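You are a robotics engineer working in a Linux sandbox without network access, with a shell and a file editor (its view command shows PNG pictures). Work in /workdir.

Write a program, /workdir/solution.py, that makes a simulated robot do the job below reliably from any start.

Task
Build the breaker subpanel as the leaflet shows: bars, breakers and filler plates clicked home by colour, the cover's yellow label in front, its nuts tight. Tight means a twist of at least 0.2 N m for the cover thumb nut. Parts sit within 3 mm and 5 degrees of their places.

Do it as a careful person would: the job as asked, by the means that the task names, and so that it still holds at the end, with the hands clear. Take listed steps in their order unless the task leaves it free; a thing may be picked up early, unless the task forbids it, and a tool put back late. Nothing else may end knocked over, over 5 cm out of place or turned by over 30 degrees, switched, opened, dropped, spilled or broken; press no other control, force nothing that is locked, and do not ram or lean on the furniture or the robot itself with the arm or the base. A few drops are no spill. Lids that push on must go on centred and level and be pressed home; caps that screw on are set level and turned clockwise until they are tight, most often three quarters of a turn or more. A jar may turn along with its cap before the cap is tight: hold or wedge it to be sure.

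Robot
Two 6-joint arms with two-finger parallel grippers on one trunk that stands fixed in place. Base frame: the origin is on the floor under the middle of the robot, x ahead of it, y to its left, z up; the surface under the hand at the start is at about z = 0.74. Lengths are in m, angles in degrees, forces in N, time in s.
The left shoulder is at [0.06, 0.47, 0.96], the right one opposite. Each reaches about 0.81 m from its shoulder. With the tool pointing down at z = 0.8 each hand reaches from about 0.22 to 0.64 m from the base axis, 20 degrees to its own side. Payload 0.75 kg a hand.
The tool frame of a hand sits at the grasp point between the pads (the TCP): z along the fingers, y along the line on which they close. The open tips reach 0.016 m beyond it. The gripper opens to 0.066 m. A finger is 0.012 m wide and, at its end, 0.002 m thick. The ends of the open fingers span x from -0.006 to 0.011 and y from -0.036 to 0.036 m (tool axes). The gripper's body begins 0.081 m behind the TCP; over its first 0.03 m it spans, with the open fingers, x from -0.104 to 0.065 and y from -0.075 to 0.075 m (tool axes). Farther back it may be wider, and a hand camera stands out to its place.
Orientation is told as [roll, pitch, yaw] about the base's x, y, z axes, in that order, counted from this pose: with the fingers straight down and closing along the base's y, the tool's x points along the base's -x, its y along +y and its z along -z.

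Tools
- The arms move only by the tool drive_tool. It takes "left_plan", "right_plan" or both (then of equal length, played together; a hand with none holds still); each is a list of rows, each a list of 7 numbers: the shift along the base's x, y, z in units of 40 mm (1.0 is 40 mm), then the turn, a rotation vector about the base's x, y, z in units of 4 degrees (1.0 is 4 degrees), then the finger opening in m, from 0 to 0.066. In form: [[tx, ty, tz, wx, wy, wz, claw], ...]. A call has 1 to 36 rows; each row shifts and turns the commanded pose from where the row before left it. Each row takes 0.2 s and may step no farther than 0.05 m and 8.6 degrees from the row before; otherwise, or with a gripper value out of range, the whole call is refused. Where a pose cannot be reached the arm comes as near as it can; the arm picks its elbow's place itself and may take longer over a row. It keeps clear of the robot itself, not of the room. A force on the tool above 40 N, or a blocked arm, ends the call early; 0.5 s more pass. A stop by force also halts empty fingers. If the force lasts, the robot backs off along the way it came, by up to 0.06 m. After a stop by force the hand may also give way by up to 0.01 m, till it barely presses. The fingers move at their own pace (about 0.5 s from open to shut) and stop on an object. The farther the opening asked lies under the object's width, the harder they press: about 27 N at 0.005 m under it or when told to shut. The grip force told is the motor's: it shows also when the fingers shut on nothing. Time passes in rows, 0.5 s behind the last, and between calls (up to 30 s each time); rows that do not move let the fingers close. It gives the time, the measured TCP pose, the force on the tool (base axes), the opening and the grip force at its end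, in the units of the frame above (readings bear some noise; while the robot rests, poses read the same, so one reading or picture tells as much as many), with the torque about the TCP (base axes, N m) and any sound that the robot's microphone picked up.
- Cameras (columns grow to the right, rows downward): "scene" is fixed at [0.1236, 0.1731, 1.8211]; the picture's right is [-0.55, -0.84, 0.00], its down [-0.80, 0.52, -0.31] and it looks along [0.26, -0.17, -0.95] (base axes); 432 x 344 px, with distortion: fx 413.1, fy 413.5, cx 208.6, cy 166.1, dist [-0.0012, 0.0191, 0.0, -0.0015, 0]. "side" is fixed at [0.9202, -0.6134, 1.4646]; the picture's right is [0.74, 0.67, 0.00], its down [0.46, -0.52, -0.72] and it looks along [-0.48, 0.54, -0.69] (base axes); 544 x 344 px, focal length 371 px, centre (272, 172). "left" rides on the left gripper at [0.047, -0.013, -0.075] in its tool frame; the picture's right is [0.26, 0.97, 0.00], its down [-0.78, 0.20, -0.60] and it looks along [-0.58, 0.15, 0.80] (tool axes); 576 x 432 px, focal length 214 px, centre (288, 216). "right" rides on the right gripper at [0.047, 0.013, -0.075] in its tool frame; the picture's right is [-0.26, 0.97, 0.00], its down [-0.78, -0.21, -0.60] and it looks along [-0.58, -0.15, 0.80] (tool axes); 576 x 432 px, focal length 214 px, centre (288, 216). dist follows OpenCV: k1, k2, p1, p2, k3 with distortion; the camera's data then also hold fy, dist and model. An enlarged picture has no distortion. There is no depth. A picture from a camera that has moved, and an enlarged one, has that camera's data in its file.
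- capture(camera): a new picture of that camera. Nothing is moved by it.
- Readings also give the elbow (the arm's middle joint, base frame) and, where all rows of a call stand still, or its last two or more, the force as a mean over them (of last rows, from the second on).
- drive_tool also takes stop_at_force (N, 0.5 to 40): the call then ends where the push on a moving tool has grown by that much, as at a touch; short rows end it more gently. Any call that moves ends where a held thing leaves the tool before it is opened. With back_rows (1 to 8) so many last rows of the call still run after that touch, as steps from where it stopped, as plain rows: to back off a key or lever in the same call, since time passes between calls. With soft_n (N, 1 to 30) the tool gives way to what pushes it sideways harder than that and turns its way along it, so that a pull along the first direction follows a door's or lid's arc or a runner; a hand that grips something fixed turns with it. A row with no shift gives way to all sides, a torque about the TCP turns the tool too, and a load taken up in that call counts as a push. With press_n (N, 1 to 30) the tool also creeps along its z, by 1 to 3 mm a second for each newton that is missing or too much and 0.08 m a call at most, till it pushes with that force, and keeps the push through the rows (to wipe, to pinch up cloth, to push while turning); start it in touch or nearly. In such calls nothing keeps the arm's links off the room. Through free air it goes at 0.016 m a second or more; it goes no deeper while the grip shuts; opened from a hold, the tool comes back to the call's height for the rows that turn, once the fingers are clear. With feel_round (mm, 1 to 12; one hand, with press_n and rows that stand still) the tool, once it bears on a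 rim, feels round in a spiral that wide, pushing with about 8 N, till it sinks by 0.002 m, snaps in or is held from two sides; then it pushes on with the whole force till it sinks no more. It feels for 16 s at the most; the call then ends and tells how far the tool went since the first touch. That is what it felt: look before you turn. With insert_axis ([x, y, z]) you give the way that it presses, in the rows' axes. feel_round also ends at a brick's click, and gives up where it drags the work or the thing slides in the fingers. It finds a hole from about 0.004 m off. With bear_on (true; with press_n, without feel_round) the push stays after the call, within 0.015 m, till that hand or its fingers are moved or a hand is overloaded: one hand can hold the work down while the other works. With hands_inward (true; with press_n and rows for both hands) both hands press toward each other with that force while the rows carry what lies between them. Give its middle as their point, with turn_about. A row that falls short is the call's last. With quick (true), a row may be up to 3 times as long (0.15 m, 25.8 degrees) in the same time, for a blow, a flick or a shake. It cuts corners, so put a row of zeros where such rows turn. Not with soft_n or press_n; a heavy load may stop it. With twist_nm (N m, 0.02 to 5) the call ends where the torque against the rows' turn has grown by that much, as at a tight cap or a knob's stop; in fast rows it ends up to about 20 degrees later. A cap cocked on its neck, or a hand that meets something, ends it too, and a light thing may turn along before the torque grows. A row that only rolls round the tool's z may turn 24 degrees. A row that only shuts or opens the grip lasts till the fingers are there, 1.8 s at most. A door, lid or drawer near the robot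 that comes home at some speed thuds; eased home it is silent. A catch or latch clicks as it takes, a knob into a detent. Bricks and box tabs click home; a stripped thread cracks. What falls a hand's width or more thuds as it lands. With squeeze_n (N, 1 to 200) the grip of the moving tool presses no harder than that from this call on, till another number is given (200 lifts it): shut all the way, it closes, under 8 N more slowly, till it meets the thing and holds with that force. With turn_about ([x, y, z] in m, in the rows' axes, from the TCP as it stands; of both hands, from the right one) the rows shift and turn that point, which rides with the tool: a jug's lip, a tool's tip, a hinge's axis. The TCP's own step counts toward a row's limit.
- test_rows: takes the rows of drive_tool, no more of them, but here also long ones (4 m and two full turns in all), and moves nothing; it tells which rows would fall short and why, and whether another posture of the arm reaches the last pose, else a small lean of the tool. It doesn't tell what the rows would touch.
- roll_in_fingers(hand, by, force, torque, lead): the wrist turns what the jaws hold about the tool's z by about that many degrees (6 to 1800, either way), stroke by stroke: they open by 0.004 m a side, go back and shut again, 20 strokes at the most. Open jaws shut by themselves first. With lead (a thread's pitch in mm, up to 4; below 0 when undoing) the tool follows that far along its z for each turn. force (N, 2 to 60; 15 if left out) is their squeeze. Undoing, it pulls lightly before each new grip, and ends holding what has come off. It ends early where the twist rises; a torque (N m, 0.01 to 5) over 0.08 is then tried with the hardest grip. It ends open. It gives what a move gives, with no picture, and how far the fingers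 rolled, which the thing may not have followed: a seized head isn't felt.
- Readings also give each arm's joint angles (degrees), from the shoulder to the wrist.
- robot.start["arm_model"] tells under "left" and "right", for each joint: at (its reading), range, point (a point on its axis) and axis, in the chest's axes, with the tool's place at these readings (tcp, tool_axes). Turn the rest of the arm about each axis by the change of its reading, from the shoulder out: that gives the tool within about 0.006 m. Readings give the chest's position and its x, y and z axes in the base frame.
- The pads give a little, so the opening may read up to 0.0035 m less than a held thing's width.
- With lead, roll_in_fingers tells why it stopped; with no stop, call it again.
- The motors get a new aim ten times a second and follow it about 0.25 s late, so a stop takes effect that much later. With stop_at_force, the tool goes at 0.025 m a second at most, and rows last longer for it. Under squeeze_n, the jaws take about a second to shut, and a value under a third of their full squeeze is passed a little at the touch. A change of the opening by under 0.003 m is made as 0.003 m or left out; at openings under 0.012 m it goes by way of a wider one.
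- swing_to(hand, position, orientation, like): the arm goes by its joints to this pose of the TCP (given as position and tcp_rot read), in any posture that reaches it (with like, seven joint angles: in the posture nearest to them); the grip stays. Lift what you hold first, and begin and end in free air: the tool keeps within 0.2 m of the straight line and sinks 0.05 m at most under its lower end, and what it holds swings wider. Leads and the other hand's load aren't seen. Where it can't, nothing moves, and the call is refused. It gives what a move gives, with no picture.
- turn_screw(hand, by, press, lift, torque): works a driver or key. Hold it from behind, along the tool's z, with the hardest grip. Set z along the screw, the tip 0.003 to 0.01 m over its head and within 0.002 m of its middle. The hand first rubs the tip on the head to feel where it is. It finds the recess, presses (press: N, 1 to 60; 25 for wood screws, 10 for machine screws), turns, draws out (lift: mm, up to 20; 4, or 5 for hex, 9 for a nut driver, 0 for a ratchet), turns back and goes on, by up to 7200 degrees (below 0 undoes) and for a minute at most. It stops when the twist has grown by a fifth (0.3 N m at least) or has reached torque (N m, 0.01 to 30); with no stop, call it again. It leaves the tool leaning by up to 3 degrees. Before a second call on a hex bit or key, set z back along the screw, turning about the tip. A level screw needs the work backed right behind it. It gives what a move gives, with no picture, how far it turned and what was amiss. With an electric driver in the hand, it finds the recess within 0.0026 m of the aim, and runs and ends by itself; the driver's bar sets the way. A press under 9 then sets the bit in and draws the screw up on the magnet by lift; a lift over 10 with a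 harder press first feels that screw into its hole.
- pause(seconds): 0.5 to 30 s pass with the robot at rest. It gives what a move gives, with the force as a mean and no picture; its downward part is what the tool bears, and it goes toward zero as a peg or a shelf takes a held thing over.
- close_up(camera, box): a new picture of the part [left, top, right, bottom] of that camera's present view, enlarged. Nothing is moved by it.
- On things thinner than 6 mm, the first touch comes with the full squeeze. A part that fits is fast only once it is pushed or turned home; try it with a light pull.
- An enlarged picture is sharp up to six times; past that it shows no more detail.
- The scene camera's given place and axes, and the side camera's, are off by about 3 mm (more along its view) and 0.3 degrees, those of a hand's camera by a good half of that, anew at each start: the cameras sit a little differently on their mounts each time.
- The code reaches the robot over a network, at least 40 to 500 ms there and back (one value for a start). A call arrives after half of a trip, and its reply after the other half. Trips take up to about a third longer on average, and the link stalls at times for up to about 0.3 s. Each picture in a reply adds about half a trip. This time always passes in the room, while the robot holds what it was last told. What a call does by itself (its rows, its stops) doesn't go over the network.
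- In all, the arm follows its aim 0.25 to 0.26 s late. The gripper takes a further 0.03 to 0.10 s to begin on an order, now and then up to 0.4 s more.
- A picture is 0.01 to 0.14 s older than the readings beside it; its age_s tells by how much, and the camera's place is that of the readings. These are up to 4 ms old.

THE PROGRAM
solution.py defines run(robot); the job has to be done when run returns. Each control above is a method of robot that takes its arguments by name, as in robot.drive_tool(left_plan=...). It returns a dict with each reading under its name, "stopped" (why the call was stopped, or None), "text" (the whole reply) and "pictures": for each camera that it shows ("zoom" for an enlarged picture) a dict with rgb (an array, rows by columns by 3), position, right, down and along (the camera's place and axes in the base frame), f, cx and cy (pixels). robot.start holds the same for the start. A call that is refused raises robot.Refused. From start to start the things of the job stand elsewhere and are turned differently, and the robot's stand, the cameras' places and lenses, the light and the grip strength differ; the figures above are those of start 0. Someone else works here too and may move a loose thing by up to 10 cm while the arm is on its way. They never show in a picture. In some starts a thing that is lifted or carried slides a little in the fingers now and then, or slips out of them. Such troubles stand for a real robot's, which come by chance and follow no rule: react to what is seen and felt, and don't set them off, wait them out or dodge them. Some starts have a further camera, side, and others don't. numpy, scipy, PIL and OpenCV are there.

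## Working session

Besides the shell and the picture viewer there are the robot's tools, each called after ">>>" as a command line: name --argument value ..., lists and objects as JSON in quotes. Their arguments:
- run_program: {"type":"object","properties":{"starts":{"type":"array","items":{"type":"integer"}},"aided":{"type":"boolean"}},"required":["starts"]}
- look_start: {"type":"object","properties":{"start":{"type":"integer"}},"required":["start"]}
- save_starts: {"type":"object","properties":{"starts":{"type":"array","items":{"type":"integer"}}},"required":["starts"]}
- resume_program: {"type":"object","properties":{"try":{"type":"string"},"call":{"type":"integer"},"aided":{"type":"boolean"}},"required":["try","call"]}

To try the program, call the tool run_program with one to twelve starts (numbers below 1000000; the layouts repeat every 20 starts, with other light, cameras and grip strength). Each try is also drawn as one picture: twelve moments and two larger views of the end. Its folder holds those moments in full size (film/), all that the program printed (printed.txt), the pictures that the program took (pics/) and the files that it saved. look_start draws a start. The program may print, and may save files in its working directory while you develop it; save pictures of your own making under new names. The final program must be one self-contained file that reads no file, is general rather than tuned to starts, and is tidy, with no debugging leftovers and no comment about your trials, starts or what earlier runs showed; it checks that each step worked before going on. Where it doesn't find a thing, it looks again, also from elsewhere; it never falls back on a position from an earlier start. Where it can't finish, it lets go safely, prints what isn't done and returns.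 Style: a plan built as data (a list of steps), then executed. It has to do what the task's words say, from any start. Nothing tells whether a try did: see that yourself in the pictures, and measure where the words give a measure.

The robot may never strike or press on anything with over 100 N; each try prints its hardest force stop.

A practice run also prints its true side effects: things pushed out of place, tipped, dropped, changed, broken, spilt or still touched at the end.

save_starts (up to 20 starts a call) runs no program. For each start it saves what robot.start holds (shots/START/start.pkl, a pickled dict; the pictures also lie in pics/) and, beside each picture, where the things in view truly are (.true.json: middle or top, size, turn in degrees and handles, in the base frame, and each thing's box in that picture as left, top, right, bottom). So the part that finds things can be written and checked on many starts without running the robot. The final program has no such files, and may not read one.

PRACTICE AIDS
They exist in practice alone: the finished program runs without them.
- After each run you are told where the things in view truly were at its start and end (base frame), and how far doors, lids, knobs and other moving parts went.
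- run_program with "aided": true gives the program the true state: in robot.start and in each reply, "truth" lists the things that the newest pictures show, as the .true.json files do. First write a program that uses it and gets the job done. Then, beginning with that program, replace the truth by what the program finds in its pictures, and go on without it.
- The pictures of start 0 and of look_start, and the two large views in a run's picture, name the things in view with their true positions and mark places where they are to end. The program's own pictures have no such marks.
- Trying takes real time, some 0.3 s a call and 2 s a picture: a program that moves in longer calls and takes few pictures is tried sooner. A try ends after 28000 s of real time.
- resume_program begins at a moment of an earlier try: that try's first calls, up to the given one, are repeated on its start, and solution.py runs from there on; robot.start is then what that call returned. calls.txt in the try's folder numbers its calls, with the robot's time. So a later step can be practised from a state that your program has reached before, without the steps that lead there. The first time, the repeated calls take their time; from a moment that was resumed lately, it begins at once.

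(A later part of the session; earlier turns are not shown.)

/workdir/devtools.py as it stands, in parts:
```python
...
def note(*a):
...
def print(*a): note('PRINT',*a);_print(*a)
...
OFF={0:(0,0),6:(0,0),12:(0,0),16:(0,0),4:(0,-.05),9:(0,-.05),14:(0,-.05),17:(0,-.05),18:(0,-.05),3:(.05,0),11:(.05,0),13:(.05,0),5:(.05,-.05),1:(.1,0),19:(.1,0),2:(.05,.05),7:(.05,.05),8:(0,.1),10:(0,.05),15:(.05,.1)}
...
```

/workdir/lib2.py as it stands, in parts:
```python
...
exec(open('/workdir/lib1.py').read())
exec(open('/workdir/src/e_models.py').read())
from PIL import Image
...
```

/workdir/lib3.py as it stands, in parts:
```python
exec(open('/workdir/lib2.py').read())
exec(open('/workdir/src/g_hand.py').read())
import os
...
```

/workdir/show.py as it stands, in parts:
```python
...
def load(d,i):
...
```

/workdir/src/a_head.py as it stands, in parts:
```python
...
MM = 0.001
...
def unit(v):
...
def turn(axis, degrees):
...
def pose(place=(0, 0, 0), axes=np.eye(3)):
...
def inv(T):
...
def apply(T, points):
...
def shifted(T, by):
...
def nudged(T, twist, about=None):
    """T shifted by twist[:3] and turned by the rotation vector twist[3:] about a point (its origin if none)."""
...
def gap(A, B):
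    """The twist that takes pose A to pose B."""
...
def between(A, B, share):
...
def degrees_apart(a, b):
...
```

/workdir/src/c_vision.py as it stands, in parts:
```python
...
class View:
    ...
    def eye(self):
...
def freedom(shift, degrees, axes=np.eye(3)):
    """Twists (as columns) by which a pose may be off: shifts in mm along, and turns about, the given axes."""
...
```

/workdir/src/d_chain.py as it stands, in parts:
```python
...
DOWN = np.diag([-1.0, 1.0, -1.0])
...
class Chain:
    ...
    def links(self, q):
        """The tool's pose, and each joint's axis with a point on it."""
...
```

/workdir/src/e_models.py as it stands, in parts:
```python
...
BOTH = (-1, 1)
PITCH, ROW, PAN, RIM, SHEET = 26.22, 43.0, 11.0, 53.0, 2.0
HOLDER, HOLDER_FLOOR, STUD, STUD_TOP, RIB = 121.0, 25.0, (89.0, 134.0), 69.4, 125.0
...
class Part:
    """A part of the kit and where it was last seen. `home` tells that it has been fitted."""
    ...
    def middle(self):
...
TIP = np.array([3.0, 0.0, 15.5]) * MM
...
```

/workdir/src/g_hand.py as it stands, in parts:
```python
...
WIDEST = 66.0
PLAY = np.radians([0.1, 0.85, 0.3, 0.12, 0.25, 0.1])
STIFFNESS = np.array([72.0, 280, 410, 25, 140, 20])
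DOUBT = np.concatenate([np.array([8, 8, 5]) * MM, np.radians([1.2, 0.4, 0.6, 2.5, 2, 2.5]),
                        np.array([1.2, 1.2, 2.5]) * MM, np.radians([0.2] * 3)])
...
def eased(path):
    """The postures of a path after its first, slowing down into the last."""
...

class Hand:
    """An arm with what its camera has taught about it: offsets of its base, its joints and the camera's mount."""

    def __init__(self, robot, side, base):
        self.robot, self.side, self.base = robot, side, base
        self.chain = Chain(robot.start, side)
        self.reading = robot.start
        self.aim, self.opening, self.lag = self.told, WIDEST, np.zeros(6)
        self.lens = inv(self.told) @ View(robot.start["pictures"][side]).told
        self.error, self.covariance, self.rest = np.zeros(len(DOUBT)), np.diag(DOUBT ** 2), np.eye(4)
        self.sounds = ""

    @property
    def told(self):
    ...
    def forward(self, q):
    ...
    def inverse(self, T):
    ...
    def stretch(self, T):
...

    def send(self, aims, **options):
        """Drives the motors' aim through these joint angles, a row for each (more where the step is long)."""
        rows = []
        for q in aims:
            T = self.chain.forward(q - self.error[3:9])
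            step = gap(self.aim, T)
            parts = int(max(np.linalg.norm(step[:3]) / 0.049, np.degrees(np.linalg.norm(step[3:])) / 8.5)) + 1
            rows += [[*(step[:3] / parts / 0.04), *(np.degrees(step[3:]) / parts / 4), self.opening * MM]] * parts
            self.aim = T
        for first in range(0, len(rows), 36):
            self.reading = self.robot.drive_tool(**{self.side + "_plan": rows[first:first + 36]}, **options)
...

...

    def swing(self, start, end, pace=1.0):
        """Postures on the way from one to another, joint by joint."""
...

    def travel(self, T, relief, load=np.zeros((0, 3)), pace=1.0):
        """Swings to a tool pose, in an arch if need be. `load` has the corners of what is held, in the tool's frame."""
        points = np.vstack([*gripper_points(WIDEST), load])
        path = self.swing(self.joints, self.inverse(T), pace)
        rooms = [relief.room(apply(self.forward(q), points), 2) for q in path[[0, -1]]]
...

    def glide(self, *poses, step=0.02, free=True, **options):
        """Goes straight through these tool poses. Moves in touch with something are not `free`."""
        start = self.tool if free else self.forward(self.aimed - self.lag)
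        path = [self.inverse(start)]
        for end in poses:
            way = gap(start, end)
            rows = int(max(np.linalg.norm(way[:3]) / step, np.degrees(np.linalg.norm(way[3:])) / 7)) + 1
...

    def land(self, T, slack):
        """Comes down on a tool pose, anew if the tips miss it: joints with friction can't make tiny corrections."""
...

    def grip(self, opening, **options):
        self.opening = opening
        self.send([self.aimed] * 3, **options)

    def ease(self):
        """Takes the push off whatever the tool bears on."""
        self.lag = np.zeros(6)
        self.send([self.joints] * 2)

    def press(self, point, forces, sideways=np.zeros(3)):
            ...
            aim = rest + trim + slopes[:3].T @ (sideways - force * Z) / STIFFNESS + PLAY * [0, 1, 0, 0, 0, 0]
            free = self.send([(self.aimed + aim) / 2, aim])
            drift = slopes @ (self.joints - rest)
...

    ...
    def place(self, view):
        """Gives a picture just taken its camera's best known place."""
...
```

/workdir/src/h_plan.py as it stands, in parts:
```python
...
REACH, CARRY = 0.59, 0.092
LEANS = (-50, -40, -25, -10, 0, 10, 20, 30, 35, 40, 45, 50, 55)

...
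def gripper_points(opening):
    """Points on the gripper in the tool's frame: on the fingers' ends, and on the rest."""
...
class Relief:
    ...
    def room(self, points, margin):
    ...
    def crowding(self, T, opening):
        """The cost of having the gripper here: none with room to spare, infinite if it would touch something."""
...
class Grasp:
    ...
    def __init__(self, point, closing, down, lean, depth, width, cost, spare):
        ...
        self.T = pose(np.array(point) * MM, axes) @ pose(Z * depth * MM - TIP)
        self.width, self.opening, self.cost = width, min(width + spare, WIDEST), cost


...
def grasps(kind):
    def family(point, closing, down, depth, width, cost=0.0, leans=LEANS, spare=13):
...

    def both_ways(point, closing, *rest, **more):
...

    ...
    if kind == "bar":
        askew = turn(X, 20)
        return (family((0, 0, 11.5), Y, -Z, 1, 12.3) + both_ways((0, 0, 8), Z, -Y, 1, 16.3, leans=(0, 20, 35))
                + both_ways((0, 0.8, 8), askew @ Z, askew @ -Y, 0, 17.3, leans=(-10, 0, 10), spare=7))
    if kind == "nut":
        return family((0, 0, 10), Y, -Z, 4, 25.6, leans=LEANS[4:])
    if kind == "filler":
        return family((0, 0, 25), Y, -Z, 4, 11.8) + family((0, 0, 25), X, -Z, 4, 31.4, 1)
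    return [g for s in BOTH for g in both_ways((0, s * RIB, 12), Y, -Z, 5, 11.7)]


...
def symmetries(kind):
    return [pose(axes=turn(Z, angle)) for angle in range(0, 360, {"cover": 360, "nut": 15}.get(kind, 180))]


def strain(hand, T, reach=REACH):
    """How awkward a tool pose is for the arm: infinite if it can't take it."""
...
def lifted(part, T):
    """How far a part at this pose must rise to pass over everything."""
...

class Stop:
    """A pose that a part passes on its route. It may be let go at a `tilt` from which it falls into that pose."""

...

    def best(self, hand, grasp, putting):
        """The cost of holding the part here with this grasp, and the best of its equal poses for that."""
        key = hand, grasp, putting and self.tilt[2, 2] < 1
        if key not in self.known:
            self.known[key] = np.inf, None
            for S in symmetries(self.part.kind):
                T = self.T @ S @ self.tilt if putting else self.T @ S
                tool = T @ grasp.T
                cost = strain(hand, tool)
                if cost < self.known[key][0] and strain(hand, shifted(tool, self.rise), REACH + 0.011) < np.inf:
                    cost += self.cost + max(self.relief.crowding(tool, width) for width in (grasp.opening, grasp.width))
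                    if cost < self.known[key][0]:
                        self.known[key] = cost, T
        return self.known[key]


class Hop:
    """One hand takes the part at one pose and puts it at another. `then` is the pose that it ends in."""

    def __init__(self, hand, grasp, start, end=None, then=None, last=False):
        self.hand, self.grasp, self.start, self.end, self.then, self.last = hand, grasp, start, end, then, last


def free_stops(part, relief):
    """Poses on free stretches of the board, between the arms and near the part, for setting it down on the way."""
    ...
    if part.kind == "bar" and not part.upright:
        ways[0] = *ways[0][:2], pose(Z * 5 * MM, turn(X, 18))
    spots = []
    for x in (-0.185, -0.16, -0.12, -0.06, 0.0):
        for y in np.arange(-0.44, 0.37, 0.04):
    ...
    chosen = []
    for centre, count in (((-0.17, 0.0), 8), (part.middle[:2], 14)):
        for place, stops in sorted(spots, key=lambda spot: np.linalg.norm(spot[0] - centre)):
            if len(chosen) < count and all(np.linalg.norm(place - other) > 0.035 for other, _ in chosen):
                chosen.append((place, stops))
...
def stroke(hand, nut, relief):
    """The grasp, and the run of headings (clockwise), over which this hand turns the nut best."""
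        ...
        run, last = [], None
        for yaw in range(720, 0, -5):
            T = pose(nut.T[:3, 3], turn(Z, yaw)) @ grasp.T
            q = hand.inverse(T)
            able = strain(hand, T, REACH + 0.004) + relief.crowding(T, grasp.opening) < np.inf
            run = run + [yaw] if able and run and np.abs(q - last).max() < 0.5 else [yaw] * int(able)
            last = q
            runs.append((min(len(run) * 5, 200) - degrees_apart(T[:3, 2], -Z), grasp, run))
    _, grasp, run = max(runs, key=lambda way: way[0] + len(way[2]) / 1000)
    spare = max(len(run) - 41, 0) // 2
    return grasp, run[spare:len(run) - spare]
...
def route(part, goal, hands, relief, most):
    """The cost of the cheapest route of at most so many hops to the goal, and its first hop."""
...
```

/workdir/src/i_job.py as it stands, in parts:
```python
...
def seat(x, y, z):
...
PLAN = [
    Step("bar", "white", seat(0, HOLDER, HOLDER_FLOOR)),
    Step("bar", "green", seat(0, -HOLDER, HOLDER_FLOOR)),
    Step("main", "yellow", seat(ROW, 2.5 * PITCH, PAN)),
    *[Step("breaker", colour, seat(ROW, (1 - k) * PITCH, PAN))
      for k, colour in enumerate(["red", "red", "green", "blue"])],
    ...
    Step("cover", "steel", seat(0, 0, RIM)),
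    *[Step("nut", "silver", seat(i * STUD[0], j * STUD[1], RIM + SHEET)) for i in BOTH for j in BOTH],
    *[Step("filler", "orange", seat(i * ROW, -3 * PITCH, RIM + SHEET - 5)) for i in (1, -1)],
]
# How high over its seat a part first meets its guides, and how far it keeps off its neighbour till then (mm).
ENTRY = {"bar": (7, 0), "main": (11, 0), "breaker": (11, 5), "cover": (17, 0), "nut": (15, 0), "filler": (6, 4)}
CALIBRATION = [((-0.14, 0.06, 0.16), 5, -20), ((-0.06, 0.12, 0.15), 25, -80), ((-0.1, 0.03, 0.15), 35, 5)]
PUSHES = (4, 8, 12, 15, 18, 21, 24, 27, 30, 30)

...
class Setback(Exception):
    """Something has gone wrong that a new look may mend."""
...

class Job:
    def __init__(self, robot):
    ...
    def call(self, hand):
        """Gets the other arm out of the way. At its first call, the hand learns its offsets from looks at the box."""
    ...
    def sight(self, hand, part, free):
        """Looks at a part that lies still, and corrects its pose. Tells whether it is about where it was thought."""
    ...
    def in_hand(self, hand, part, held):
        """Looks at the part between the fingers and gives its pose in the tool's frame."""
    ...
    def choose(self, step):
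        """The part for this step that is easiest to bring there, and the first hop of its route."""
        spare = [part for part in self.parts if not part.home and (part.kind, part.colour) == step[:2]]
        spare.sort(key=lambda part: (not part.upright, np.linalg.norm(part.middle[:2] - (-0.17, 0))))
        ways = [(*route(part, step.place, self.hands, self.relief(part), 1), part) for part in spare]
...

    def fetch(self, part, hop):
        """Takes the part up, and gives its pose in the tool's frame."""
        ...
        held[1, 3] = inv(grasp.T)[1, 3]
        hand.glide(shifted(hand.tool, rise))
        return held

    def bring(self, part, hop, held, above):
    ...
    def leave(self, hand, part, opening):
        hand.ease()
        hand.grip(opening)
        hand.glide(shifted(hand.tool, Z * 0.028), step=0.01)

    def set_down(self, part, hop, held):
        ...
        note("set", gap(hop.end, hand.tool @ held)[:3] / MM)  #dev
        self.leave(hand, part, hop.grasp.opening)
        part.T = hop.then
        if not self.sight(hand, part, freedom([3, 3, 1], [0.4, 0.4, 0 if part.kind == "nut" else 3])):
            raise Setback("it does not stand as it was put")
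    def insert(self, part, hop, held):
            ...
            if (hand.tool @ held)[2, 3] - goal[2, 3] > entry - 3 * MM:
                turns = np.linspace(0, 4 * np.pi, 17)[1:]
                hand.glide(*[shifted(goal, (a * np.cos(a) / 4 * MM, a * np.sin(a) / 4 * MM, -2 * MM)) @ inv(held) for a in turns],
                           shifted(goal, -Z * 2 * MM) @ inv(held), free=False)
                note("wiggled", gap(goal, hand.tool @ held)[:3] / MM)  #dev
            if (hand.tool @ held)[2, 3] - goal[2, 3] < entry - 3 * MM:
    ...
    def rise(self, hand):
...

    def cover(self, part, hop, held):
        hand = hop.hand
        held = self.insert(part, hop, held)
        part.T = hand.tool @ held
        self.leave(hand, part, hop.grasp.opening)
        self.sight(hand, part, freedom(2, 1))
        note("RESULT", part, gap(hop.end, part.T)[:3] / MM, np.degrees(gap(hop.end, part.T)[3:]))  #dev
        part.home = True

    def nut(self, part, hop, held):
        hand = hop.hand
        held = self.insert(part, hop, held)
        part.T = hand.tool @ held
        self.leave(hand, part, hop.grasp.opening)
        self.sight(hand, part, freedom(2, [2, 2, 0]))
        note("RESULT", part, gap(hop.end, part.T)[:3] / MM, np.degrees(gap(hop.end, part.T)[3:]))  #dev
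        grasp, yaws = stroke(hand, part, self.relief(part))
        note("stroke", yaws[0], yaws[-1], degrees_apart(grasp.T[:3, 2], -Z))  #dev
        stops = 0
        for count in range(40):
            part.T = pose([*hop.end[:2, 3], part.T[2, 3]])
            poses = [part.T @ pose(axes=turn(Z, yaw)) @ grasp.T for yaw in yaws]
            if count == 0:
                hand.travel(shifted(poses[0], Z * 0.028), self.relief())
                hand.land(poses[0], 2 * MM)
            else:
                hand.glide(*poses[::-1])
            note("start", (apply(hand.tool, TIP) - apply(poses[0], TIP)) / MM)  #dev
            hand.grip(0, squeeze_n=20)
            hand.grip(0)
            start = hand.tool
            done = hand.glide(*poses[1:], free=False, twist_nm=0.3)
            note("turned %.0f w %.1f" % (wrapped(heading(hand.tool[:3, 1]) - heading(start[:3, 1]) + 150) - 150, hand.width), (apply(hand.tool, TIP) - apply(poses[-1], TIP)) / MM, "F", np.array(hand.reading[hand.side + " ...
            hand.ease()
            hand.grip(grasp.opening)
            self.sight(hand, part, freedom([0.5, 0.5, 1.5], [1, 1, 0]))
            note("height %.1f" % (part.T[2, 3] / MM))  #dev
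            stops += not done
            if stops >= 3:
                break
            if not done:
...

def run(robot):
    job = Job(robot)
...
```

```bash
cd /workdir
python3 - <<'E'
s=open('src/g_hand.py').read()
def sub(a,b):
    global s
    assert a in s,a;s=s.replace(a,b,1)
sub("PLAY = np.radians([0.1, 0.85, 0.3, 0.12, 0.25, 0.1])\nSTIFFNESS = np.array([72.0, 280, 410, 25, 140, 20])\n",
"PLAY = np.radians([0.11, 0.81, 0.37, 0.15, 0.19, 0.18])\nSTIFFNESS, ARM_WEIGHT = np.array([72.0, 280, 410, 25, 140, 20]), 11.8\n")
sub('''        self.aim, self.opening, self.lag = self.told, WIDEST, np.zeros(6)
''','')
sub('''        self.sounds = ""

''','''        self.opening, self.sounds, self.burden, self.bias = WIDEST, "", 0.0, np.zeros(6)
        self.lose_track()

''')
i=s.index("    def send(self");j=s.index("    def swing(self")
s=s[:i]+'''    def command(self, q):
        """The pose to command for the joints to be aimed at these angles, in spite of their offsets and their sag."""
        tool, axes, points = self.chain.links(q)
        sag = (ARM_WEIGHT * np.cross(axes, points[3] - points) + self.burden * np.cross(axes, tool[:3, 3] - points))[:, 2]
        return self.chain.forward(q - self.error[3:9] + sag / STIFFNESS + self.bias)

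    def lose_track(self):
        """At the start and after a stop, the commanded pose can only be guessed from the readings."""
        self.aimed, self.lag, self.tracked = self.joints, np.zeros(6), False
        self.aim = self.command(self.aimed)

    def regain_track(self):
        angles = Rotation.from_matrix(self.aim[:3, :3] @ DOWN).as_euler("xyz", degrees=True)
        try:
            self.reading = self.robot.swing_to(hand=self.side, position=self.aim[:3, 3].tolist(), orientation=angles.tolist(),
                                               like=list(self.reading[self.side + "_joint angles"]))
            self.tracked = not self.reading["stopped"]
        except self.robot.Refused:
            pass

    def ahead(self, postures, free):
        """Aims for these postures, each joint's ahead of it by its friction."""
        aims, last = [], self.joints if free else self.aimed - self.lag
        for q in postures:
            self.lag = np.clip(self.lag + 20 * (q - last), -PLAY, PLAY)
            aims.append(q + self.lag)
            last = q
        return aims

    def play(self, postures, free=True, **options):
        """Goes through these postures. Moves that are `free` of touch teach what the joints fall short by."""
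        done = drive({self: self.ahead(postures, free)}, **options)
        if done and free and self.tracked:
            short = self.aimed - self.joints
            if np.abs(short - self.lag).max() > 0.015: note('      short', np.degrees(short - self.lag), 'n', len(postures), 's %.3f' % self.stretch(self.tool), np.degrees(self.bias))  #dev
            moved = np.abs(self.lag) >= PLAY
            self.bias += 0.1 * np.clip(short - self.lag, -0.01, 0.01) * moved * (self.burden == 0)
            self.lag = np.where(moved, self.lag, np.clip(short, -PLAY, PLAY))
        return done

'''+s[j:]
sub('''        points = np.vstack([*gripper_points(WIDEST), load])
''','''        if not self.tracked:
            self.regain_track()
        points = np.vstack([*gripper_points(WIDEST), load])
''')
i=s.index("    def glide(self");j=s.index("    def land(self")
s=s[:i]+'''    def glide(self, *poses, step=0.02, free=True, **options):
        """Goes straight through these tool poses."""
        start = self.tool if free else self.forward(self.aimed - self.lag)
        return self.play(eased([self.inverse(T) for T in waypoints([start, *poses], step)]), free, **options)

'''+s[j:]
sub('''class Hand:
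''','''def waypoints(poses, step):
    """Poses along the straight ways through these, at most a step or 8 degrees apart."""
    path = [poses[0]]
    for start, end in zip(poses, poses[1:]):
        way = gap(start, end)
        rows = int(max(np.linalg.norm(way[:3]) / step, np.degrees(np.linalg.norm(way[3:])) / 8)) + 1
        path += [between(start, end, (i + 1) / rows) for i in range(rows)]
    return path


def drive(moves, **options):
    """Drives one hand or both through their joints' aims, a row for each (more where the step is long)."""
    plans = {hand.side + "_plan": [] for hand in moves}
    for aims in zip(*moves.values()):
        steps = []
        for hand, q in zip(moves, aims):
            last, hand.aim, hand.aimed = hand.aim, hand.command(q), q
            steps.append(gap(last, hand.aim) / np.repeat([0.04, np.radians(4)], 3))
        parts = int(max(max(np.linalg.norm(step[:3]) / 1.22, np.linalg.norm(step[3:]) / 2.14) for step in steps)) + 1
        for hand, plan, step in zip(moves, plans.values(), steps):
            plan += [[*(step / parts).tolist(), hand.opening * MM]] * parts
    for first in range(0, len(plan), 36):
        reading = hand.robot.drive_tool(**{name: plan[first:first + 36] for name, plan in plans.items()}, **options)
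        if reading.get("heard") or reading["stopped"] or "out of reach" in reading["text"]: note("   heard/stopped", reading.get("heard"), reading["stopped"], [l[:150] for l in reading['text'].splitlines() if 'reach' in l])  #dev
        for hand in moves:
            hand.reading, hand.sounds = reading, hand.sounds + str(reading.get("heard") or "")
            hand.tracked &= "out of reach" not in reading["text"]
            if reading["stopped"]:
                hand.lose_track()
        if reading["stopped"]:
            return False
    return True


class Hand:
''')
sub("        self.send([self.aimed] * 3, **options)","        drive({self: [self.aimed] * 2}, **options)")
sub("        self.send([self.joints] * 2)","        drive({self: [self.joints] * 2})")
sub("free = self.send([(self.aimed + aim) / 2, aim])","free = drive({self: [(self.aimed + aim) / 2, aim]})")
open('src/g_hand.py','w').write(s)

s=open('src/h_plan.py').read()
sub('''        askew = turn(X, 20)
        return (family((0, 0, 11.5), Y, -Z, 1, 12.3) + both_ways((0, 0, 8), Z, -Y, 1, 16.3, leans=(0, 20, 35))
                + both_ways((0, 0.8, 8), askew @ Z, askew @ -Y, 0, 17.3, leans=(-10, 0, 10), spare=7))
''','''        return (family((0, 0, 11.5), Y, -Z, 1, 12.3)
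                + [g for x in (0, -25, 25) for g in both_ways((x, 0, 8), Z, -Y, 0, 16.3, abs(x) / 10, (0, 20), 9)])
''')
sub('''family((0, 0, 25), Y, -Z, 4, 11.8) + family((0, 0, 25), X, -Z, 4, 31.4, 1)
    return [g for s in BOTH for g in both_ways((0, s * RIB, 12), Y, -Z, 5, 11.7)]
''','''family((0, 0, 25), Y, -Z, 3, 11.8, spare=8) + family((0, 0, 25), X, -Z, 3, 31.4, 2, spare=8)
    if kind == "cover":
        return both_ways((0, 0, 1), X, -Z, 6, 39.2, spare=9)
    return family((0, 0, 12), Y, -Z, 4, 11.7)
''')
sub('{"cover": 360, "nut": 15}','{"cover": 360, "rib": 180, "nut": 15}')
sub("pose(Z * 5 * MM, turn(X, 18))","nudged(np.eye(4), [0, 0, 0, np.radians(37), 0, 0], -Y * 6 * MM)")
sub('''                    cost += self.cost + max(self.relief.crowding(tool, width) for width in (grasp.opening, grasp.width))
''','''                    tools = [tool, withdrawn(tool) if key[2] else tool]
                    cost += self.cost + max(map(self.relief.crowding, tools, (grasp.width, grasp.opening)))
''')
sub('''class Stop:
''','''def withdrawn(tool):
    """A leaning tool drawn back on the level: its upper finger rolls a tilted bar onto its foot."""
    return shifted(tool, -unit(tool[:3, 2] * [1, 1, 0]) * 16 * MM)


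class Stop:
''')
open('src/h_plan.py','w').write(s)

s=open('src/e_models.py').read()
open('src/e_models.py','w').write(s)

s=open('src/i_job.py').read()
sub('seat(0, HOLDER, HOLDER_FLOOR)','seat(0, HOLDER, HOLDER_FLOOR + 1)');sub('seat(0, -HOLDER, HOLDER_FLOOR)','seat(0, -HOLDER, HOLDER_FLOOR + 1)')
s=s.replace("PITCH, PAN))","PITCH, PAN + 1))")
sub('"bar": (7, 0), "main": (11, 0), "breaker": (11, 5)','"bar": (6, 0), "main": (10, 0), "breaker": (10, 5)')
sub('''        self.leave(hand, part, hop.grasp.opening)
        part.T = hop.then
''','''        if hop.end[2, 2] < hop.then[2, 2] - 0.1:
            hand.grip(hand.width + 4)
            hand.glide(shifted(withdrawn(hand.tool), -Z * MM), step=0.004, free=False)
        self.leave(hand, part, hop.grasp.opening)
        part.T = hop.then
''')
sub('''        spare.sort(key''','''        if step.kind == "cover" and spare:
            return spare[0], self.perch(spare[0])
        spare.sort(key''')
sub('''    def fetch(self''','''    def perch(self, cover):
        """The hop that lays the cover on the breakers' toggles, where both hands reach its ribs."""
        relief = self.relief(cover)
        ways = [route(cover, seat(-33, y, PAN + 69.4), self.hands, relief, 1) for y in (0, -15, -30, -40, -48)]
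        hop = min(ways, key=lambda way: way[0] - (way[1].end[1, 3] * 100 if way[1] else 0))[1]
        if hop is None:
            raise Setback("no way to it")
        note("\\nHOP cover", [round(w[0], 1) for w in ways], hop.hand.side, "lean %.0f" % degrees_apart(hop.grasp.T[:3, 2], -Z), hop.end[:3, 3] / MM, hop.hand.reading["clock"])  #dev
        return hop

    def fetch(self''')
sub('''        hand.glide(shifted(hand.tool, rise))
        return held
''','''        hand.burden = WEIGHTS.get(part.kind, 0.0)
        note("F0", np.array(hand.reading[hand.side + "_contact_force"]))  #dev
        up = shifted(hand.tool, rise)
        hand.glide(up)
        note("lifted", gap(up, hand.tool)[:3] / MM, np.degrees(gap(up, hand.tool)[3:]), "F", np.array(hand.reading[hand.side + "_contact_force"]), "w %.1f" % hand.width)  #dev
        return held
''')
sub('''        hand.ease()
        hand.grip(opening)
''','''        hand.burden = 0.0
        hand.ease()
        hand.grip(opening)
''')
sub("PUSHES = ",'WEIGHTS = {"cover": 4.0}\nPUSHES = ')
i=s.index("    def cover(self");j=s.index("    def nut(self")
s=s[:i]+'''    def cover(self, part, hop, held):
        self.set_down(part, hop, held)
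        self.rise(hop.hand)
        self.lower_cover(part, PLAN[13].place)

    def lower_cover(self, part, goal):
        """Both hands take the cover by its ribs and lower it over the studs and the breakers."""
        holds = {}
        for hand, side in zip(self.hands, (1, -1)):
            if hand not in self.taught:
                self.call(hand)
            options = [seat(0, side * RIB, 0) @ grasp.T for grasp in grasps("rib")]
            holds[hand] = min(options, key=lambda T: strain(hand, shifted(part.T @ T, Z * 0.03)) + strain(hand, goal @ T))
        for hand, hold in holds.items():
            self.parked.discard(hand)
            hand.opening = 28
            hand.travel(shifted(part.T @ hold, Z * 0.03), self.relief())
            if not self.sight(hand, part, freedom(2, [1.5, 1.5, 1])):
                raise Setback("it is not where it was")
        for hand, hold in holds.items():
            if not hand.land(part.T @ hold, 2 * MM):
                raise Setback("the fingers do not get to it")
        held = {hand: inv(hand.tool) @ part.T for hand in holds}
        for hand in holds:
            hand.grip(0)
            hand.burden, held[hand][1, 3] = WEIGHTS["cover"] / 2, inv(holds[hand])[1, 3]
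            note("rib %.1f" % hand.width)  #dev

        def carry(*poses, step=0.006):
            path = waypoints([part.T, *poses], step)
            drive({hand: hand.ahead(eased([hand.inverse(T @ inv(held[hand])) for T in path]), False) for hand in held})
            part.T = poses[-1]
            note("carried", [gap(part.T, hand.tool @ held[hand])[:3] / MM for hand in held])  #dev
            return max((hand.tool @ held[hand] @ seat(0, side * RIB, 0))[2, 3] for hand, side in zip(held, (1, -1))) - goal[2, 3]

        above = shifted(goal, Z * 0.036)
        for attempt in range(3):
            carry(shifted(part.T, Z * (above[2, 3] - part.T[2, 3])), above)
            for hand in held:
                held[hand] = self.in_hand(hand, part, held[hand])
            part.T, low = above, shifted(goal, -Z * 3 * MM)
            height = carry(low, step=0.004)
            if height > 5 * MM:
                height = carry(*[shifted(low, offset) for offset in spiral(4 * MM)], low)
            if height < 5 * MM:
                break
        for hand in held:
            hand.burden = 0.0
            hand.ease()
            hand.grip(28)
        part.T = goal
        for hand in held:
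            hand.glide(shifted(hand.tool, Z * 0.04))
            self.sight(hand, part, freedom(2, 1))
            note("RESULT", part, gap(goal, part.T)[:3] / MM, np.degrees(gap(goal, part.T)[3:]))  #dev
        part.home, part.T = True, goal

'''+s[j:]
sub('''                turns = np.linspace(0, 4 * np.pi, 17)[1:]
                hand.glide(*[shifted(goal, (a * np.cos(a) / 4 * MM, a * np.sin(a) / 4 * MM, -2 * MM)) @ inv(held) for a in turns],
                           shifted(goal, -Z * 2 * MM) @ inv(held), free=False)
''','''                hand.glide(*[shifted(goal, offset - Z * 2 * MM) @ inv(held) for offset in spiral(3 * MM)], free=False)
''')
sub('''class Job:''','''def spiral(radius):
    """Level offsets that wind out to this radius in two turns, and end in the middle again."""
    return [turn(Z, 45 * k) @ X * radius * (k % 17) / 16 for k in range(1, 18)]


class Job:''')
sub("for offset in spiral(4 * MM)], low)","for offset in spiral(4 * MM)])")
i=s.index("        stops = 0\n");j=s.index("def run(robot)")
s=s[:i]+'''        poses = [pose([*hop.end[:2, 3], hop.end[2, 3] + 6 * MM], turn(Z, yaw)) @ grasp.T for yaw in yaws]
        hand.travel(shifted(poses[0], Z * 0.028), self.relief())
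        hand.glide(poses[0])
        turned = 0
        while turned < 2400:
            sunk = -Z * turned / 360 * 0.8 * MM
            path = [shifted(T, sunk) for T in poses]
            hand.grip(grasp.width - 5)
            hand.glide(*path[1:], free=False)
            note("turned %.0f w %.1f" % (turned, hand.width), (apply(hand.tool, TIP) - apply(path[-1], TIP)) / MM, "M", hand.reading[hand.side + "_wrist_torque"], hand.reading[hand.side + "_grip_force"], hand.reading["clock"])  #dev
            hand.grip(grasp.width + 9)
            hand.glide(*path[-2::-1], free=False)
            turned += yaws[0] - yaws[-1]
        part.T = shifted(hop.end, Z * MM)
        self.sight(hand, part, freedom([0.5, 0.5, 1.5], [1, 1, 0]))
        part.home = True


'''+s[j:]
open('src/i_job.py','w').write(s)
s=open('src/h_plan.py').read()
sub("for yaw in range(720, 0, -5):","for yaw in np.arange(720, 0, -7.5):")
sub("min(len(run) * 5, 200)","min(len(run) * 7.5, 240)")
sub("max(len(run) - 41, 0)","max(len(run) - 33, 0)")
open('src/h_plan.py','w').write(s)
E
cat > t20.py <<'E'
"""offline planner test: t20.py N... (one arg = verbose)"""
import sys,glob,pickle,time
exec(''.join(open(f).read() for f in sorted(glob.glob('/workdir/src/*.py'))))
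exec(open('/workdir/devtools.py').read());print=_print;note=lambda *a:None
def kit(s): o=OFF[s%20];return pose((.49+o[0],.005+o[1],.752))
class R: pass
def desc(h,T):
    t=T@h.grasp.T;q=np.degrees(h.hand.inverse(t));return '(%4d,%4d) ln%2d s%.3f q%4d%4d%5d'%(*(T[:2,3]*1000),degrees_apart(t[:3,2],-Z),h.hand.stretch(t),*q[3:])
def setup(s):
    r=R();r.start=pickle.load(open(f'shots/{s%20}/start.pkl','rb'));job=Job(r);job.overview.base=inv(kit(s))
    for h in job.hands: h.base=job.overview.base
    job.parts=[Part(*p) for p in pickle.load(open(f'v/parts{s}.pkl','rb'))];return job
if __name__=='__main__':
  for s in map(int,sys.argv[1:]):
    job=setup(s);n=0;T0=time.time()
    for step in PLAN:
        for k in range(5):
            t0=time.time()
            try: p,h=job.choose(step)
            except Setback as e:
                p=[p for p in job.parts if not p.home and (p.kind,p.colour)==step[:2]][0];print(s,'NO WAY',p,step.place[:2,3]*1000);p.T=step.place;p.home=True;break
            n+=1
            if len(sys.argv)==2 or step.kind in('cover','filler'): print(s,'%-14s'%p,'UL'[not p.upright],h.hand.side[0],'w%d'%h.grasp.width,desc(h,h.start),'->',desc(h,h.end),'%.1fs'%(time.time()-t0))
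            p.T=h.then
            if h.last:
                p.home=True;p.T=step.place
                if p.kind=='nut': g,y=stroke(h.hand,p,job.relief(p));print(s,'   nut',p.T[:2,3]*1000,h.hand.side,'stroke',y[0]-y[-1],'lean %.0f'%degrees_apart(g.T[:3,2],-Z))
                break
    print(s,'hops',n,'%.0fs'%(time.time()-T0))
E
(timeout 500 python3 t20.py 0 1 > v/a.txt 2>&1 & timeout 500 python3 t20.py 6 7 > v/b.txt 2>&1; wait; cat v/a.txt v/b.txt)
```

```text
0 NO WAY green bar [   0.0 -121.0]
0 steel cover    U r w39 (  -4,-320) ln25 s0.430 q  35  45   72 -> ( -33,   0) ln24 s0.556 q  21  56  124 0.1s
0    nut [ -89.0 -134.0] right stroke 240.0 lean 0
0    nut [-89.0 134.0] left stroke 240.0 lean 0
0    nut [  89.0 -134.0] right stroke 135.0 lean 35
0    nut [ 89.0 134.0] left stroke 127.5 lean 20
0 orange filler  U r w31 (-163,-389) ln25 s0.371 q  -3  63   -5 -> (  43, -78) ln24 s0.565 q  23  62  113 0.1s
0 orange filler  U r w11 (-174,-445) ln 9 s0.225 q  -4  17   11 -> ( -43, -78) ln 9 s0.536 q  -8  63   51 0.1s
0 hops 22 12s
1 NO WAY white bar [  0.0 121.0]
1 NO WAY red breaker [43.0 26.2]
1 steel cover    U r w39 (  -5,-319) ln39 s0.527 q  45  63   67 -> ( -33, -48) ln39 s0.576 q  40  59  103 0.1s
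1    nut [ -89.0 -134.0] right stroke 240.0 lean 0
1    nut [-89.0 134.0] left stroke 240.0 lean 0
1    nut [  89.0 -134.0] right stroke 60.0 lean 45
1    nut [ 89.0 134.0] left stroke 60.0 lean 45
1 NO WAY orange filler [ 43.0 -78.7]
1 orange filler  U r w31 (-174,-392) ln30 s0.355 q  43  46 -126 -> ( -43, -78) ln29 s0.571 q  28  62  -69 0.0s
1 hops 24 27s
6 NO WAY green bar [   0.0 -121.0]
6 steel cover    U r w39 (  -4,-320) ln25 s0.430 q  35  45   72 -> ( -33,   0) ln24 s0.556 q  21  56  124 0.1s
6    nut [ -89.0 -134.0] right stroke 240.0 lean 0
6    nut [-89.0 134.0] left stroke 240.0 lean 0
6    nut [  89.0 -134.0] right stroke 135.0 lean 35
6    nut [ 89.0 134.0] left stroke 127.5 lean 20
6 orange filler  U r w31 (-174,-391) ln25 s0.310 q -27  49  -34 -> (  43, -78) ln24 s0.565 q  23  62  113 0.1s
6 orange filler  U r w11 (-174,-446) ln 9 s0.225 q  -4  17   10 -> ( -43, -78) ln 9 s0.536 q  -8  63   51 0.1s
6 hops 22 13s
7 NO WAY white bar [  0.0 121.0]
7 NO WAY green bar [   0.0 -121.0]
7 steel cover    U r w39 (  -5,-319) ln40 s0.481 q  51  54   64 -> ( -33, -40) ln39 s0.568 q  39  52  108 0.1s
7    nut [ -89.0 -134.0] right stroke 240.0 lean 0
7    nut [-89.0 134.0] left stroke 240.0 lean 0
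7    nut [  89.0 -134.0] right stroke 75.0 lean 45
7    nut [ 89.0 134.0] left stroke 127.5 lean 35
7 NO WAY orange filler [ 43.0 -78.7]
7 orange filler  U r w31 (-174,-446) ln24 s0.350 q -27  52  -40 -> ( -43, -78) ln24 s0.565 q  22  60  120 0.0s
7 hops 19 10s
```

```bash
cd /workdir && cat > t22.py <<'E'
exec(open('/workdir/t20.py').read().split("if __name__")[0])
def why(job,part,T,rel,gs=None,hands=None):
    for h in hands or job.hands:
        for g in gs or grasps(part.kind):
            for S in symmetries(part.kind)[:2]:
                t=T@S@g.T;st=strain(h,t)
                if st<np.inf:
                    o=[]
                    for w in(g.width,g.opening):
                        e,r=[apply(t,p) for p in gripper_points(w)];o+=[rel.room(e,0)/MM,rel.room(r,1)/MM]
                    print('  ',h.side,'w',g.width,'ln %.0f'%degrees_apart(t[:3,2],-Z),'s %.3f'%h.stretch(t),'strain %.1f up %.1f'%(st,strain(h,shifted(t,lifted(part,T)),REACH+.011)),np.array(o))
job=setup(1);p=[p for p in job.parts if str(p)=='white bar'][0];rel=job.relief(p);print('pick');why(job,p,p.T,rel)
stops=free_stops(p,rel);t=[s for s in stops if s.tilt[2,2]<1];print(len(stops),len(t))
for s in t[:2]: print(s.T[:3,3]);why(job,p,s.T@s.tilt,rel,grasps('bar')[13:17])
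for st in PLAN[:3]:
    p=[p for p in job.parts if (p.kind,p.colour)==st[:2]][0];p.T=st.place;p.home=True
p=[p for p in job.parts if str(p)=='red breaker'][0];print('red');why(job,p,PLAN[3].place,job.relief(p))
for st in PLAN[3:18]:
    p=[p for p in job.parts if (p.kind,p.colour)==st[:2] and not p.home][0];p.T=st.place;p.home=True
p=[p for p in job.parts if p.kind=='filler'][0];print('filler');why(job,p,PLAN[18].place,job.relief(p))
E
python3 t22.py
```

```text
pick
   left w 16.3 ln 0 s 0.530 strain 0.1 up 0.1 [ 6.0 46.4  6.0 46.4]
   left w 16.3 ln 20 s 0.485 strain 0.8 up 0.7 [ 4.1 33.8  4.1 33.8]
   left w 16.3 ln 0 s 0.526 strain 0.8 up 0.8 [ 6.0 46.4  6.0 46.4]
   left w 16.3 ln 20 s 0.577 strain 3.2 up 4.4 [ 4.1 33.8  4.1 33.8]
   left w 16.3 ln 0 s 0.547 strain 0.1 up 0.2 [ 6.0 46.4  6.0 46.4]
   left w 16.3 ln 20 s 0.499 strain 0.8 up 0.7 [ 4.1 33.8  4.1 33.8]
   left w 16.3 ln 0 s 0.543 strain 0.9 up 0.9 [ 6.0 46.4  6.0 46.4]
   left w 16.3 ln 0 s 0.514 strain 0.1 up 0.1 [ 6.0 46.4  6.0 46.4]
   left w 16.3 ln 20 s 0.471 strain 0.8 up 0.8 [ 4.1 -3.4  4.1 -3.4]
   left w 16.3 ln 0 s 0.510 strain 0.8 up 0.8 [ 6.0 46.4  6.0 46.4]
   left w 16.3 ln 20 s 0.559 strain 1.6 up 2.1 [ 4.1 33.8  4.1 33.8]
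30 14
[-0.2  0.0  0.0]
   left w 16.3 ln 56 s 0.490 strain 4.5 up 4.3 [ 0.4  9.9 -3.2  6.4]
   left w 16.3 ln 53 s 0.557 strain 5.0 up 4.9 [ 1.5 12.2 -2.1 11.0]
   right w 16.3 ln 53 s 0.491 strain 5.6 up inf [ 1.5 12.2 -2.1 11.0]
   right w 16.3 ln 53 s 0.494 strain 4.4 up 4.0 [ 1.5 12.2 -2.1 11.0]
[-0.1 -0.0  0.0]
   left w 16.3 ln 53 s 0.532 strain 3.9 up 3.8 [  1.5  -0.2 -32.9  -5.5]
   left w 16.3 ln 56 s 0.475 strain 5.2 up 4.6 [-37.1   0.0 -34.0  -4.4]
   left w 16.3 ln 53 s 0.527 strain 5.2 up inf [  1.5  -0.2 -32.9  -5.5]
   right w 16.3 ln 53 s 0.536 strain 5.2 up inf [  1.5  -0.2 -32.9  -5.5]
   right w 16.3 ln 53 s 0.541 strain 3.9 up 3.8 [  1.5  -0.2 -32.9  -5.5]
   right w 16.3 ln 56 s 0.483 strain 5.1 up 4.6 [-37.1  -4.1 -34.0  -7.7]
red
   left w 14.3 ln 40 s 0.589 strain 5.8 up 8.0 [ 0.4 25.9 -5.7 20.8]
   left w 14.3 ln 45 s 0.575 strain 4.0 up 5.2 [-0.9 22.9 -6.2 22.9]
   left w 14.3 ln 50 s 0.562 strain 3.4 up 3.9 [-2.1 19.6 -4.4 19.6]
filler
   right w 11.8 ln 50 s 0.569 strain 4.8 up 4.9 [ 3.7 18.0 -0.7 18.0]
   right w 11.8 ln 40 s 0.589 strain 6.5 up 7.2 [ 5.6 33.5 -0.4 33.5]
   right w 11.8 ln 45 s 0.582 strain 5.3 up 5.7 [ 4.8 18.9 -0.6 18.9]
   right w 11.8 ln 50 s 0.572 strain 4.8 up 4.9 [ 3.8  9.9 -0.7  9.9]
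   right w 11.8 ln 55 s 0.564 strain 4.9 up 4.8 [ 2.9  0.8 -0.8  0.8]
```

```bash
cd /workdir && python3 - <<'E'
def sub(a,b):
    global s
    assert a in s,a;s=s.replace(a,b,1)
s=open('src/h_plan.py').read()
sub("45, 50, 55)","45, 50, 55, 60)")
sub("self.width, self.opening, self.cost = width, min(width + spare, WIDEST), cost","self.width, self.opening, self.release, self.cost = width, min(width + spare, WIDEST), width + 6, cost")
i=s.index("        key = hand, grasp");j=s.index("class Hop:")
s=s[:i]+'''        key = hand, grasp, putting
        if key not in self.known:
            self.known[key] = np.inf, None
            for S in symmetries(self.part.kind):
                T = self.T @ S @ self.tilt if putting else self.T @ S
                tool = T @ grasp.T
                cost = strain(hand, tool)
                if cost < self.known[key][0] and strain(hand, shifted(tool, self.rise), REACH + 0.011) < np.inf:
                    if putting and self.tilt[2, 2] < 1:
                        opened = withdrawn(tool), grasp.width
                    else:
                        opened = tool, grasp.release if putting else grasp.opening
                    cost += self.cost + max(self.relief.crowding(tool, grasp.width), self.relief.crowding(*opened))
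                    if cost < self.known[key][0]:
                        self.known[key] = cost, T
        return self.known[key]


'''+s[j:]
sub("REACH + 0.004","REACH + 0.007")
sub("for x in (-0.185, -0.16, -0.12, -0.06, 0.0):","for x in (-0.19, -0.175, -0.16, -0.145, -0.12, -0.06, 0.0):")
sub("np.linalg.norm(place - other) > 0.035","np.linalg.norm(place - other) > 0.029")
sub("(((-0.17, 0.0), 8), (part.middle[:2], 14))","(((-0.17, 0.0), 10), (part.middle[:2], 18))")
sub("family((0, 0, 25), Y, -Z, 3, 11.8, spare=8) + family((0, 0, 25), X, -Z, 3, 31.4, 2, spare=8)","family((0, 0, 25), Y, -Z, 4, 11.8) + family((0, 0, 25), X, -Z, 4, 31.4, 3)")
open('src/h_plan.py','w').write(s)
s=open('src/i_job.py').read()
sub('''            hand.glide(shifted(withdrawn(hand.tool), -Z * MM), step=0.004, free=False)
        self.leave(hand, part, hop.grasp.opening)
''','''            hand.glide(shifted(withdrawn(hand.tool), -Z * MM), step=0.004, free=False)
            hand.glide(shifted(hand.tool, Z * 0.03))
        else:
            self.leave(hand, part, hop.grasp.release)
''')
s=s.replace("self.leave(hand, part, hop.grasp.opening)","self.leave(hand, part, hop.grasp.release)")
sub("RIM + SHEET)) for i in BOTH","RIM + SHEET + 1)) for i in BOTH");sub("RIM + SHEET - 5","RIM + SHEET - 4")
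sub('"nut": (15, 0)','"nut": (14, 0)')
open('src/i_job.py','w').write(s)
E
sed -i "s/or step.kind in('cover','filler')/or step.kind in('filler',) or not p.upright/" t20.py
(timeout 550 python3 t20.py 0 1 2 4 5 > v/a.txt 2>&1 & timeout 550 python3 t20.py 6 7 9 10 18 > v/b.txt 2>&1; wait; cat v/a.txt v/b.txt | grep -v "stroke 240")
```

```text
0 NO WAY green bar [   0.0 -121.0]
0 yellow main    L l w43 (-160, 174) ln40 s0.280 q -85  35  143 -> (  43,  65) ln50 s0.528 q -61  51  -79 0.1s
0 red breaker    L l w43 (-132, 281) ln50 s0.226 q-103  48   -5 -> (-175,  79) ln39 s0.547 q -27  95  140 3.1s
0    nut [  89.0 -134.0] right stroke 127.5 lean 20
0    nut [ 89.0 134.0] left stroke 142.5 lean 30
0 orange filler  U r w11 (-163,-389) ln20 s0.277 q -35  36  123 -> (  43, -78) ln19 s0.570 q -15  62   49 0.1s
0 orange filler  U r w11 (-174,-445) ln 0 s0.261 q   0  30    6 -> ( -43, -78) ln 0 s0.562 q   0  75   45 0.1s
0 hops 22 13s
1 white bar      L l w16 (-160,  95) ln 0 s0.530 q   0  62   48 -> (-173,  79) ln53 s0.437 q  83  46  -42 0.5s
1 NO WAY red breaker [43.0 26.2]
1 red breaker    L l w43 (-168, 335) ln20 s0.465 q  15  65   36 -> (-140,  39) ln19 s0.499 q  23  46  106 2.4s
1 red breaker    L r w43 (-140,  39) ln39 s0.555 q -46  55   93 -> ( -43, -26) ln50 s0.564 q  56  52   90 0.0s
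1    nut [  89.0 -134.0] right stroke 60.0 lean 45
1    nut [ 89.0 134.0] left stroke 60.0 lean 45
1 NO WAY orange filler [ 43.0 -78.7]
1 orange filler  U r w31 (-174,-392) ln34 s0.409 q -33  64  141 -> ( -43, -78) ln34 s0.562 q  35  58  -75 0.1s
1 hops 26 41s
2 yellow main    L l w43 (-135, 245) ln20 s0.438 q  19  60   45 -> (-127, 229) ln19 s0.413 q  24  52   57 0.9s
2 yellow main    L l w43 (-127, 229) ln44 s0.441 q  42  70   39 -> (  43,  65) ln45 s0.560 q -49  60   91 0.0s
2 green breaker  L l w57 (  69, 261) ln 0 s0.554 q   0  67   13 -> (-140,   0) ln 0 s0.510 q   0  58   37 0.7s
2 green breaker  L r w43 (-140,   0) ln44 s0.545 q -53  58  103 -> ( -43,   0) ln45 s0.575 q  45  48  106 0.1s
2    nut [  89.0 -134.0] right stroke 75.0 lean 45
2    nut [ 89.0 134.0] left stroke 127.5 lean 35
2 NO WAY orange filler [ 43.0 -78.7]
2 orange filler  U r w31 (-174,-392) ln25 s0.379 q -23  57  -37 -> ( -43, -78) ln24 s0.566 q  22  60  120 0.1s
2 hops 22 16s
4 yellow main    L l w57 (-159, 214) ln 0 s0.415 q   0  48  -12 -> (-127, 229) ln 0 s0.411 q   0  48  162 0.5s
4 yellow main    L l w43 (-127, 229) ln44 s0.505 q  34  84   39 -> (  43,  65) ln45 s0.562 q -48  52   83 0.0s
4 green breaker  L l w57 (  49, 273) ln 0 s0.545 q   0  65  -34 -> ( -90, 217) ln 0 s0.434 q   0  47   15 0.8s
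4 green breaker  L r w43 ( -90, 217) ln49 s0.561 q -60  37   85 -> ( -43,   0) ln39 s0.482 q  52  40   89 0.0s
4    nut [-89.0 134.0] right stroke 105.0 lean 35
4    nut [  89.0 -134.0] right stroke 165.0 lean 10
4    nut [ 89.0 134.0] left stroke 112.5 lean 35
4 orange filler  U r w11 (-174,-446) ln10 s0.297 q  -1  43   -3 -> (  43, -78) ln 9 s0.560 q  -6  67 -139 0.1s
4 orange filler  U r w11 (-175,-391) ln 0 s0.262 q   0  30    7 -> ( -43, -78) ln 0 s0.528 q   0  68   41 0.1s
4 hops 28 22s
5 white bar      L l w16 (-180, 104) ln 0 s0.507 q   0  57  167 -> (-173,  80) ln53 s0.550 q  52  79  -33 0.5s
5 green bar      L r w16 (-148, -32) ln 0 s0.506 q   0  57  112 -> (-173, -40) ln53 s0.503 q -55  73   40 0.8s
5 yellow main    L l w43 (-178, 202) ln20 s0.384 q -31  39  -80 -> (-175, 239) ln70 s0.306 q 105  65 -165 1.7s
5 green breaker  L l w43 (-142, 389) ln50 s0.283 q  81  50 -160 -> (-145,  79) ln39 s0.477 q  52  47   78 2.7s
5    nut [-89.0 134.0] right stroke 82.5 lean 40
5    nut [  89.0 -134.0] right stroke 112.5 lean 30
5    nut [ 89.0 134.0] left stroke 82.5 lean 45
5 orange filler  U r w31 (-175,-392) ln39 s0.350 q -40  60  -30 -> (  43, -78) ln39 s0.564 q  42  61   93 0.1s
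5 orange filler  U r w11 (-175,-447) ln 9 s0.273 q   2  21   -6 -> ( -43, -78) ln 9 s0.537 q  -7  62   43 0.1s
5 hops 31 28s
6 NO WAY green bar [   0.0 -121.0]
6 blue breaker   L l w43 (  97, 389) ln45 s0.374 q  97  31   44 -> (-145,   0) ln45 s0.485 q  57  53 -109 3.7s
6    nut [  89.0 -134.0] right stroke 127.5 lean 20
6    nut [ 89.0 134.0] left stroke 142.5 lean 30
6 orange filler  U r w31 (-174,-391) ln25 s0.310 q -27  49  -34 -> (  43, -78) ln24 s0.565 q  23  62  113 0.1s
6 orange filler  U r w11 (-174,-446) ln 0 s0.261 q   0  30    6 -> ( -43, -78) ln 0 s0.562 q   0  75   45 0.1s
6 hops 22 14s
7 white bar      L l w16 (-186, 128) ln 0 s0.415 q   0  44   12 -> (-173, 120) ln53 s0.419 q  62  63  -51 0.5s
7 green bar      L l w16 (-181,  19) ln 0 s0.489 q   0  55  -70 -> (-173,   0) ln53 s0.531 q  53  76  -36 1.0s
7    nut [  89.0 -134.0] right stroke 75.0 lean 45
7    nut [ 89.0 134.0] left stroke 127.5 lean 35
7 NO WAY orange filler [ 43.0 -78.7]
7 orange filler  U r w31 (-174,-446) ln24 s0.350 q -27  52  -40 -> ( -43, -78) ln24 s0.566 q  22  60  120 0.1s
7 hops 22 17s
9 yellow main    L l w43 (-152, 246) ln20 s0.513 q   2  78    7 -> (-127, 229) ln19 s0.463 q  19  62   50 0.8s
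9 yellow main    L l w43 (-127, 229) ln44 s0.505 q  34  84   39 -> (  43,  65) ln45 s0.561 q -48  52   83 0.0s
9 red breaker    L l w57 ( -61, 406) ln 0 s0.416 q   0  45  -41 -> (-160, 394) ln 0 s0.323 q   0  34  -27 2.9s
9 red breaker    L l w43 (-160, 394) ln44 s0.425 q  27  76   23 -> (-145,  79) ln45 s0.457 q  60  50 -114 2.3s
9    nut [-89.0 134.0] right stroke 105.0 lean 35
9    nut [  89.0 -134.0] right stroke 165.0 lean 10
9    nut [ 89.0 134.0] left stroke 112.5 lean 35
9 orange filler  U r w11 (-174,-446) ln10 s0.297 q  -1  43   -3 -> (  43, -78) ln 9 s0.560 q  -6  67 -139 0.1s
9 orange filler  U r w11 (-174,-391) ln 0 s0.262 q   0  30    7 -> ( -43, -78) ln 0 s0.527 q   0  68   41 0.1s
9 hops 28 23s
10 yellow main    L l w43 (-155, 265) ln30 s0.446 q  13  74   20 -> (-145, 239) ln59 s0.388 q  50  78 -151 0.9s
10 green breaker  L l w43 (-179, 377) ln30 s0.414 q   0  70    0 -> (-145, 359) ln59 s0.392 q -37  84  157 2.1s
10 blue breaker   L l w43 (  55, 327) ln40 s0.457 q -50  56  123 -> (   0, 359) ln50 s0.549 q  29 103   34 4.2s
10    nut [ -89.0 -134.0] right stroke 247.5 lean 0
10    nut [  89.0 -134.0] right stroke 105.0 lean 30
10    nut [ 89.0 134.0] left stroke 180.0 lean 10
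10 orange filler  U r w31 (-175,-391) ln40 s0.373 q -28  67  -24 -> (  43, -78) ln39 s0.565 q  41  54  103 0.1s
10 orange filler  U r w11 (-175,-446) ln 9 s0.236 q -10  18   29 -> ( -43, -78) ln 9 s0.574 q  -8  72   53 0.1s
10 hops 24 13s
18 white bar      L l w16 (-158, 125) ln 0 s0.471 q   0  52   48 -> (-118, 159) ln53 s0.386 q  88  47  127 0.6s
18 yellow main    L l w43 (-164, 271) ln45 s0.513 q  23  92   26 -> (  43,  65) ln45 s0.561 q -48  52   83 0.0s
18 blue breaker   L l w43 (  74, 386) ln20 s0.578 q  16  83   54 -> (-145,  39) ln70 s0.490 q  82  68 -132 2.1s
18    nut [-89.0 134.0] right stroke 105.0 lean 35
18    nut [  89.0 -134.0] right stroke 165.0 lean 10
18    nut [ 89.0 134.0] left stroke 112.5 lean 35
18 orange filler  U r w11 (-174,-390) ln10 s0.226 q  -5  17   14 -> (  43, -78) ln 9 s0.565 q  -6  68   40 0.1s
18 orange filler  U r w11 (-174,-445) ln 0 s0.261 q   0  30   -4 -> ( -43, -78) ln 0 s0.528 q   0  68   41 0.1s
18 hops 27 21s
```

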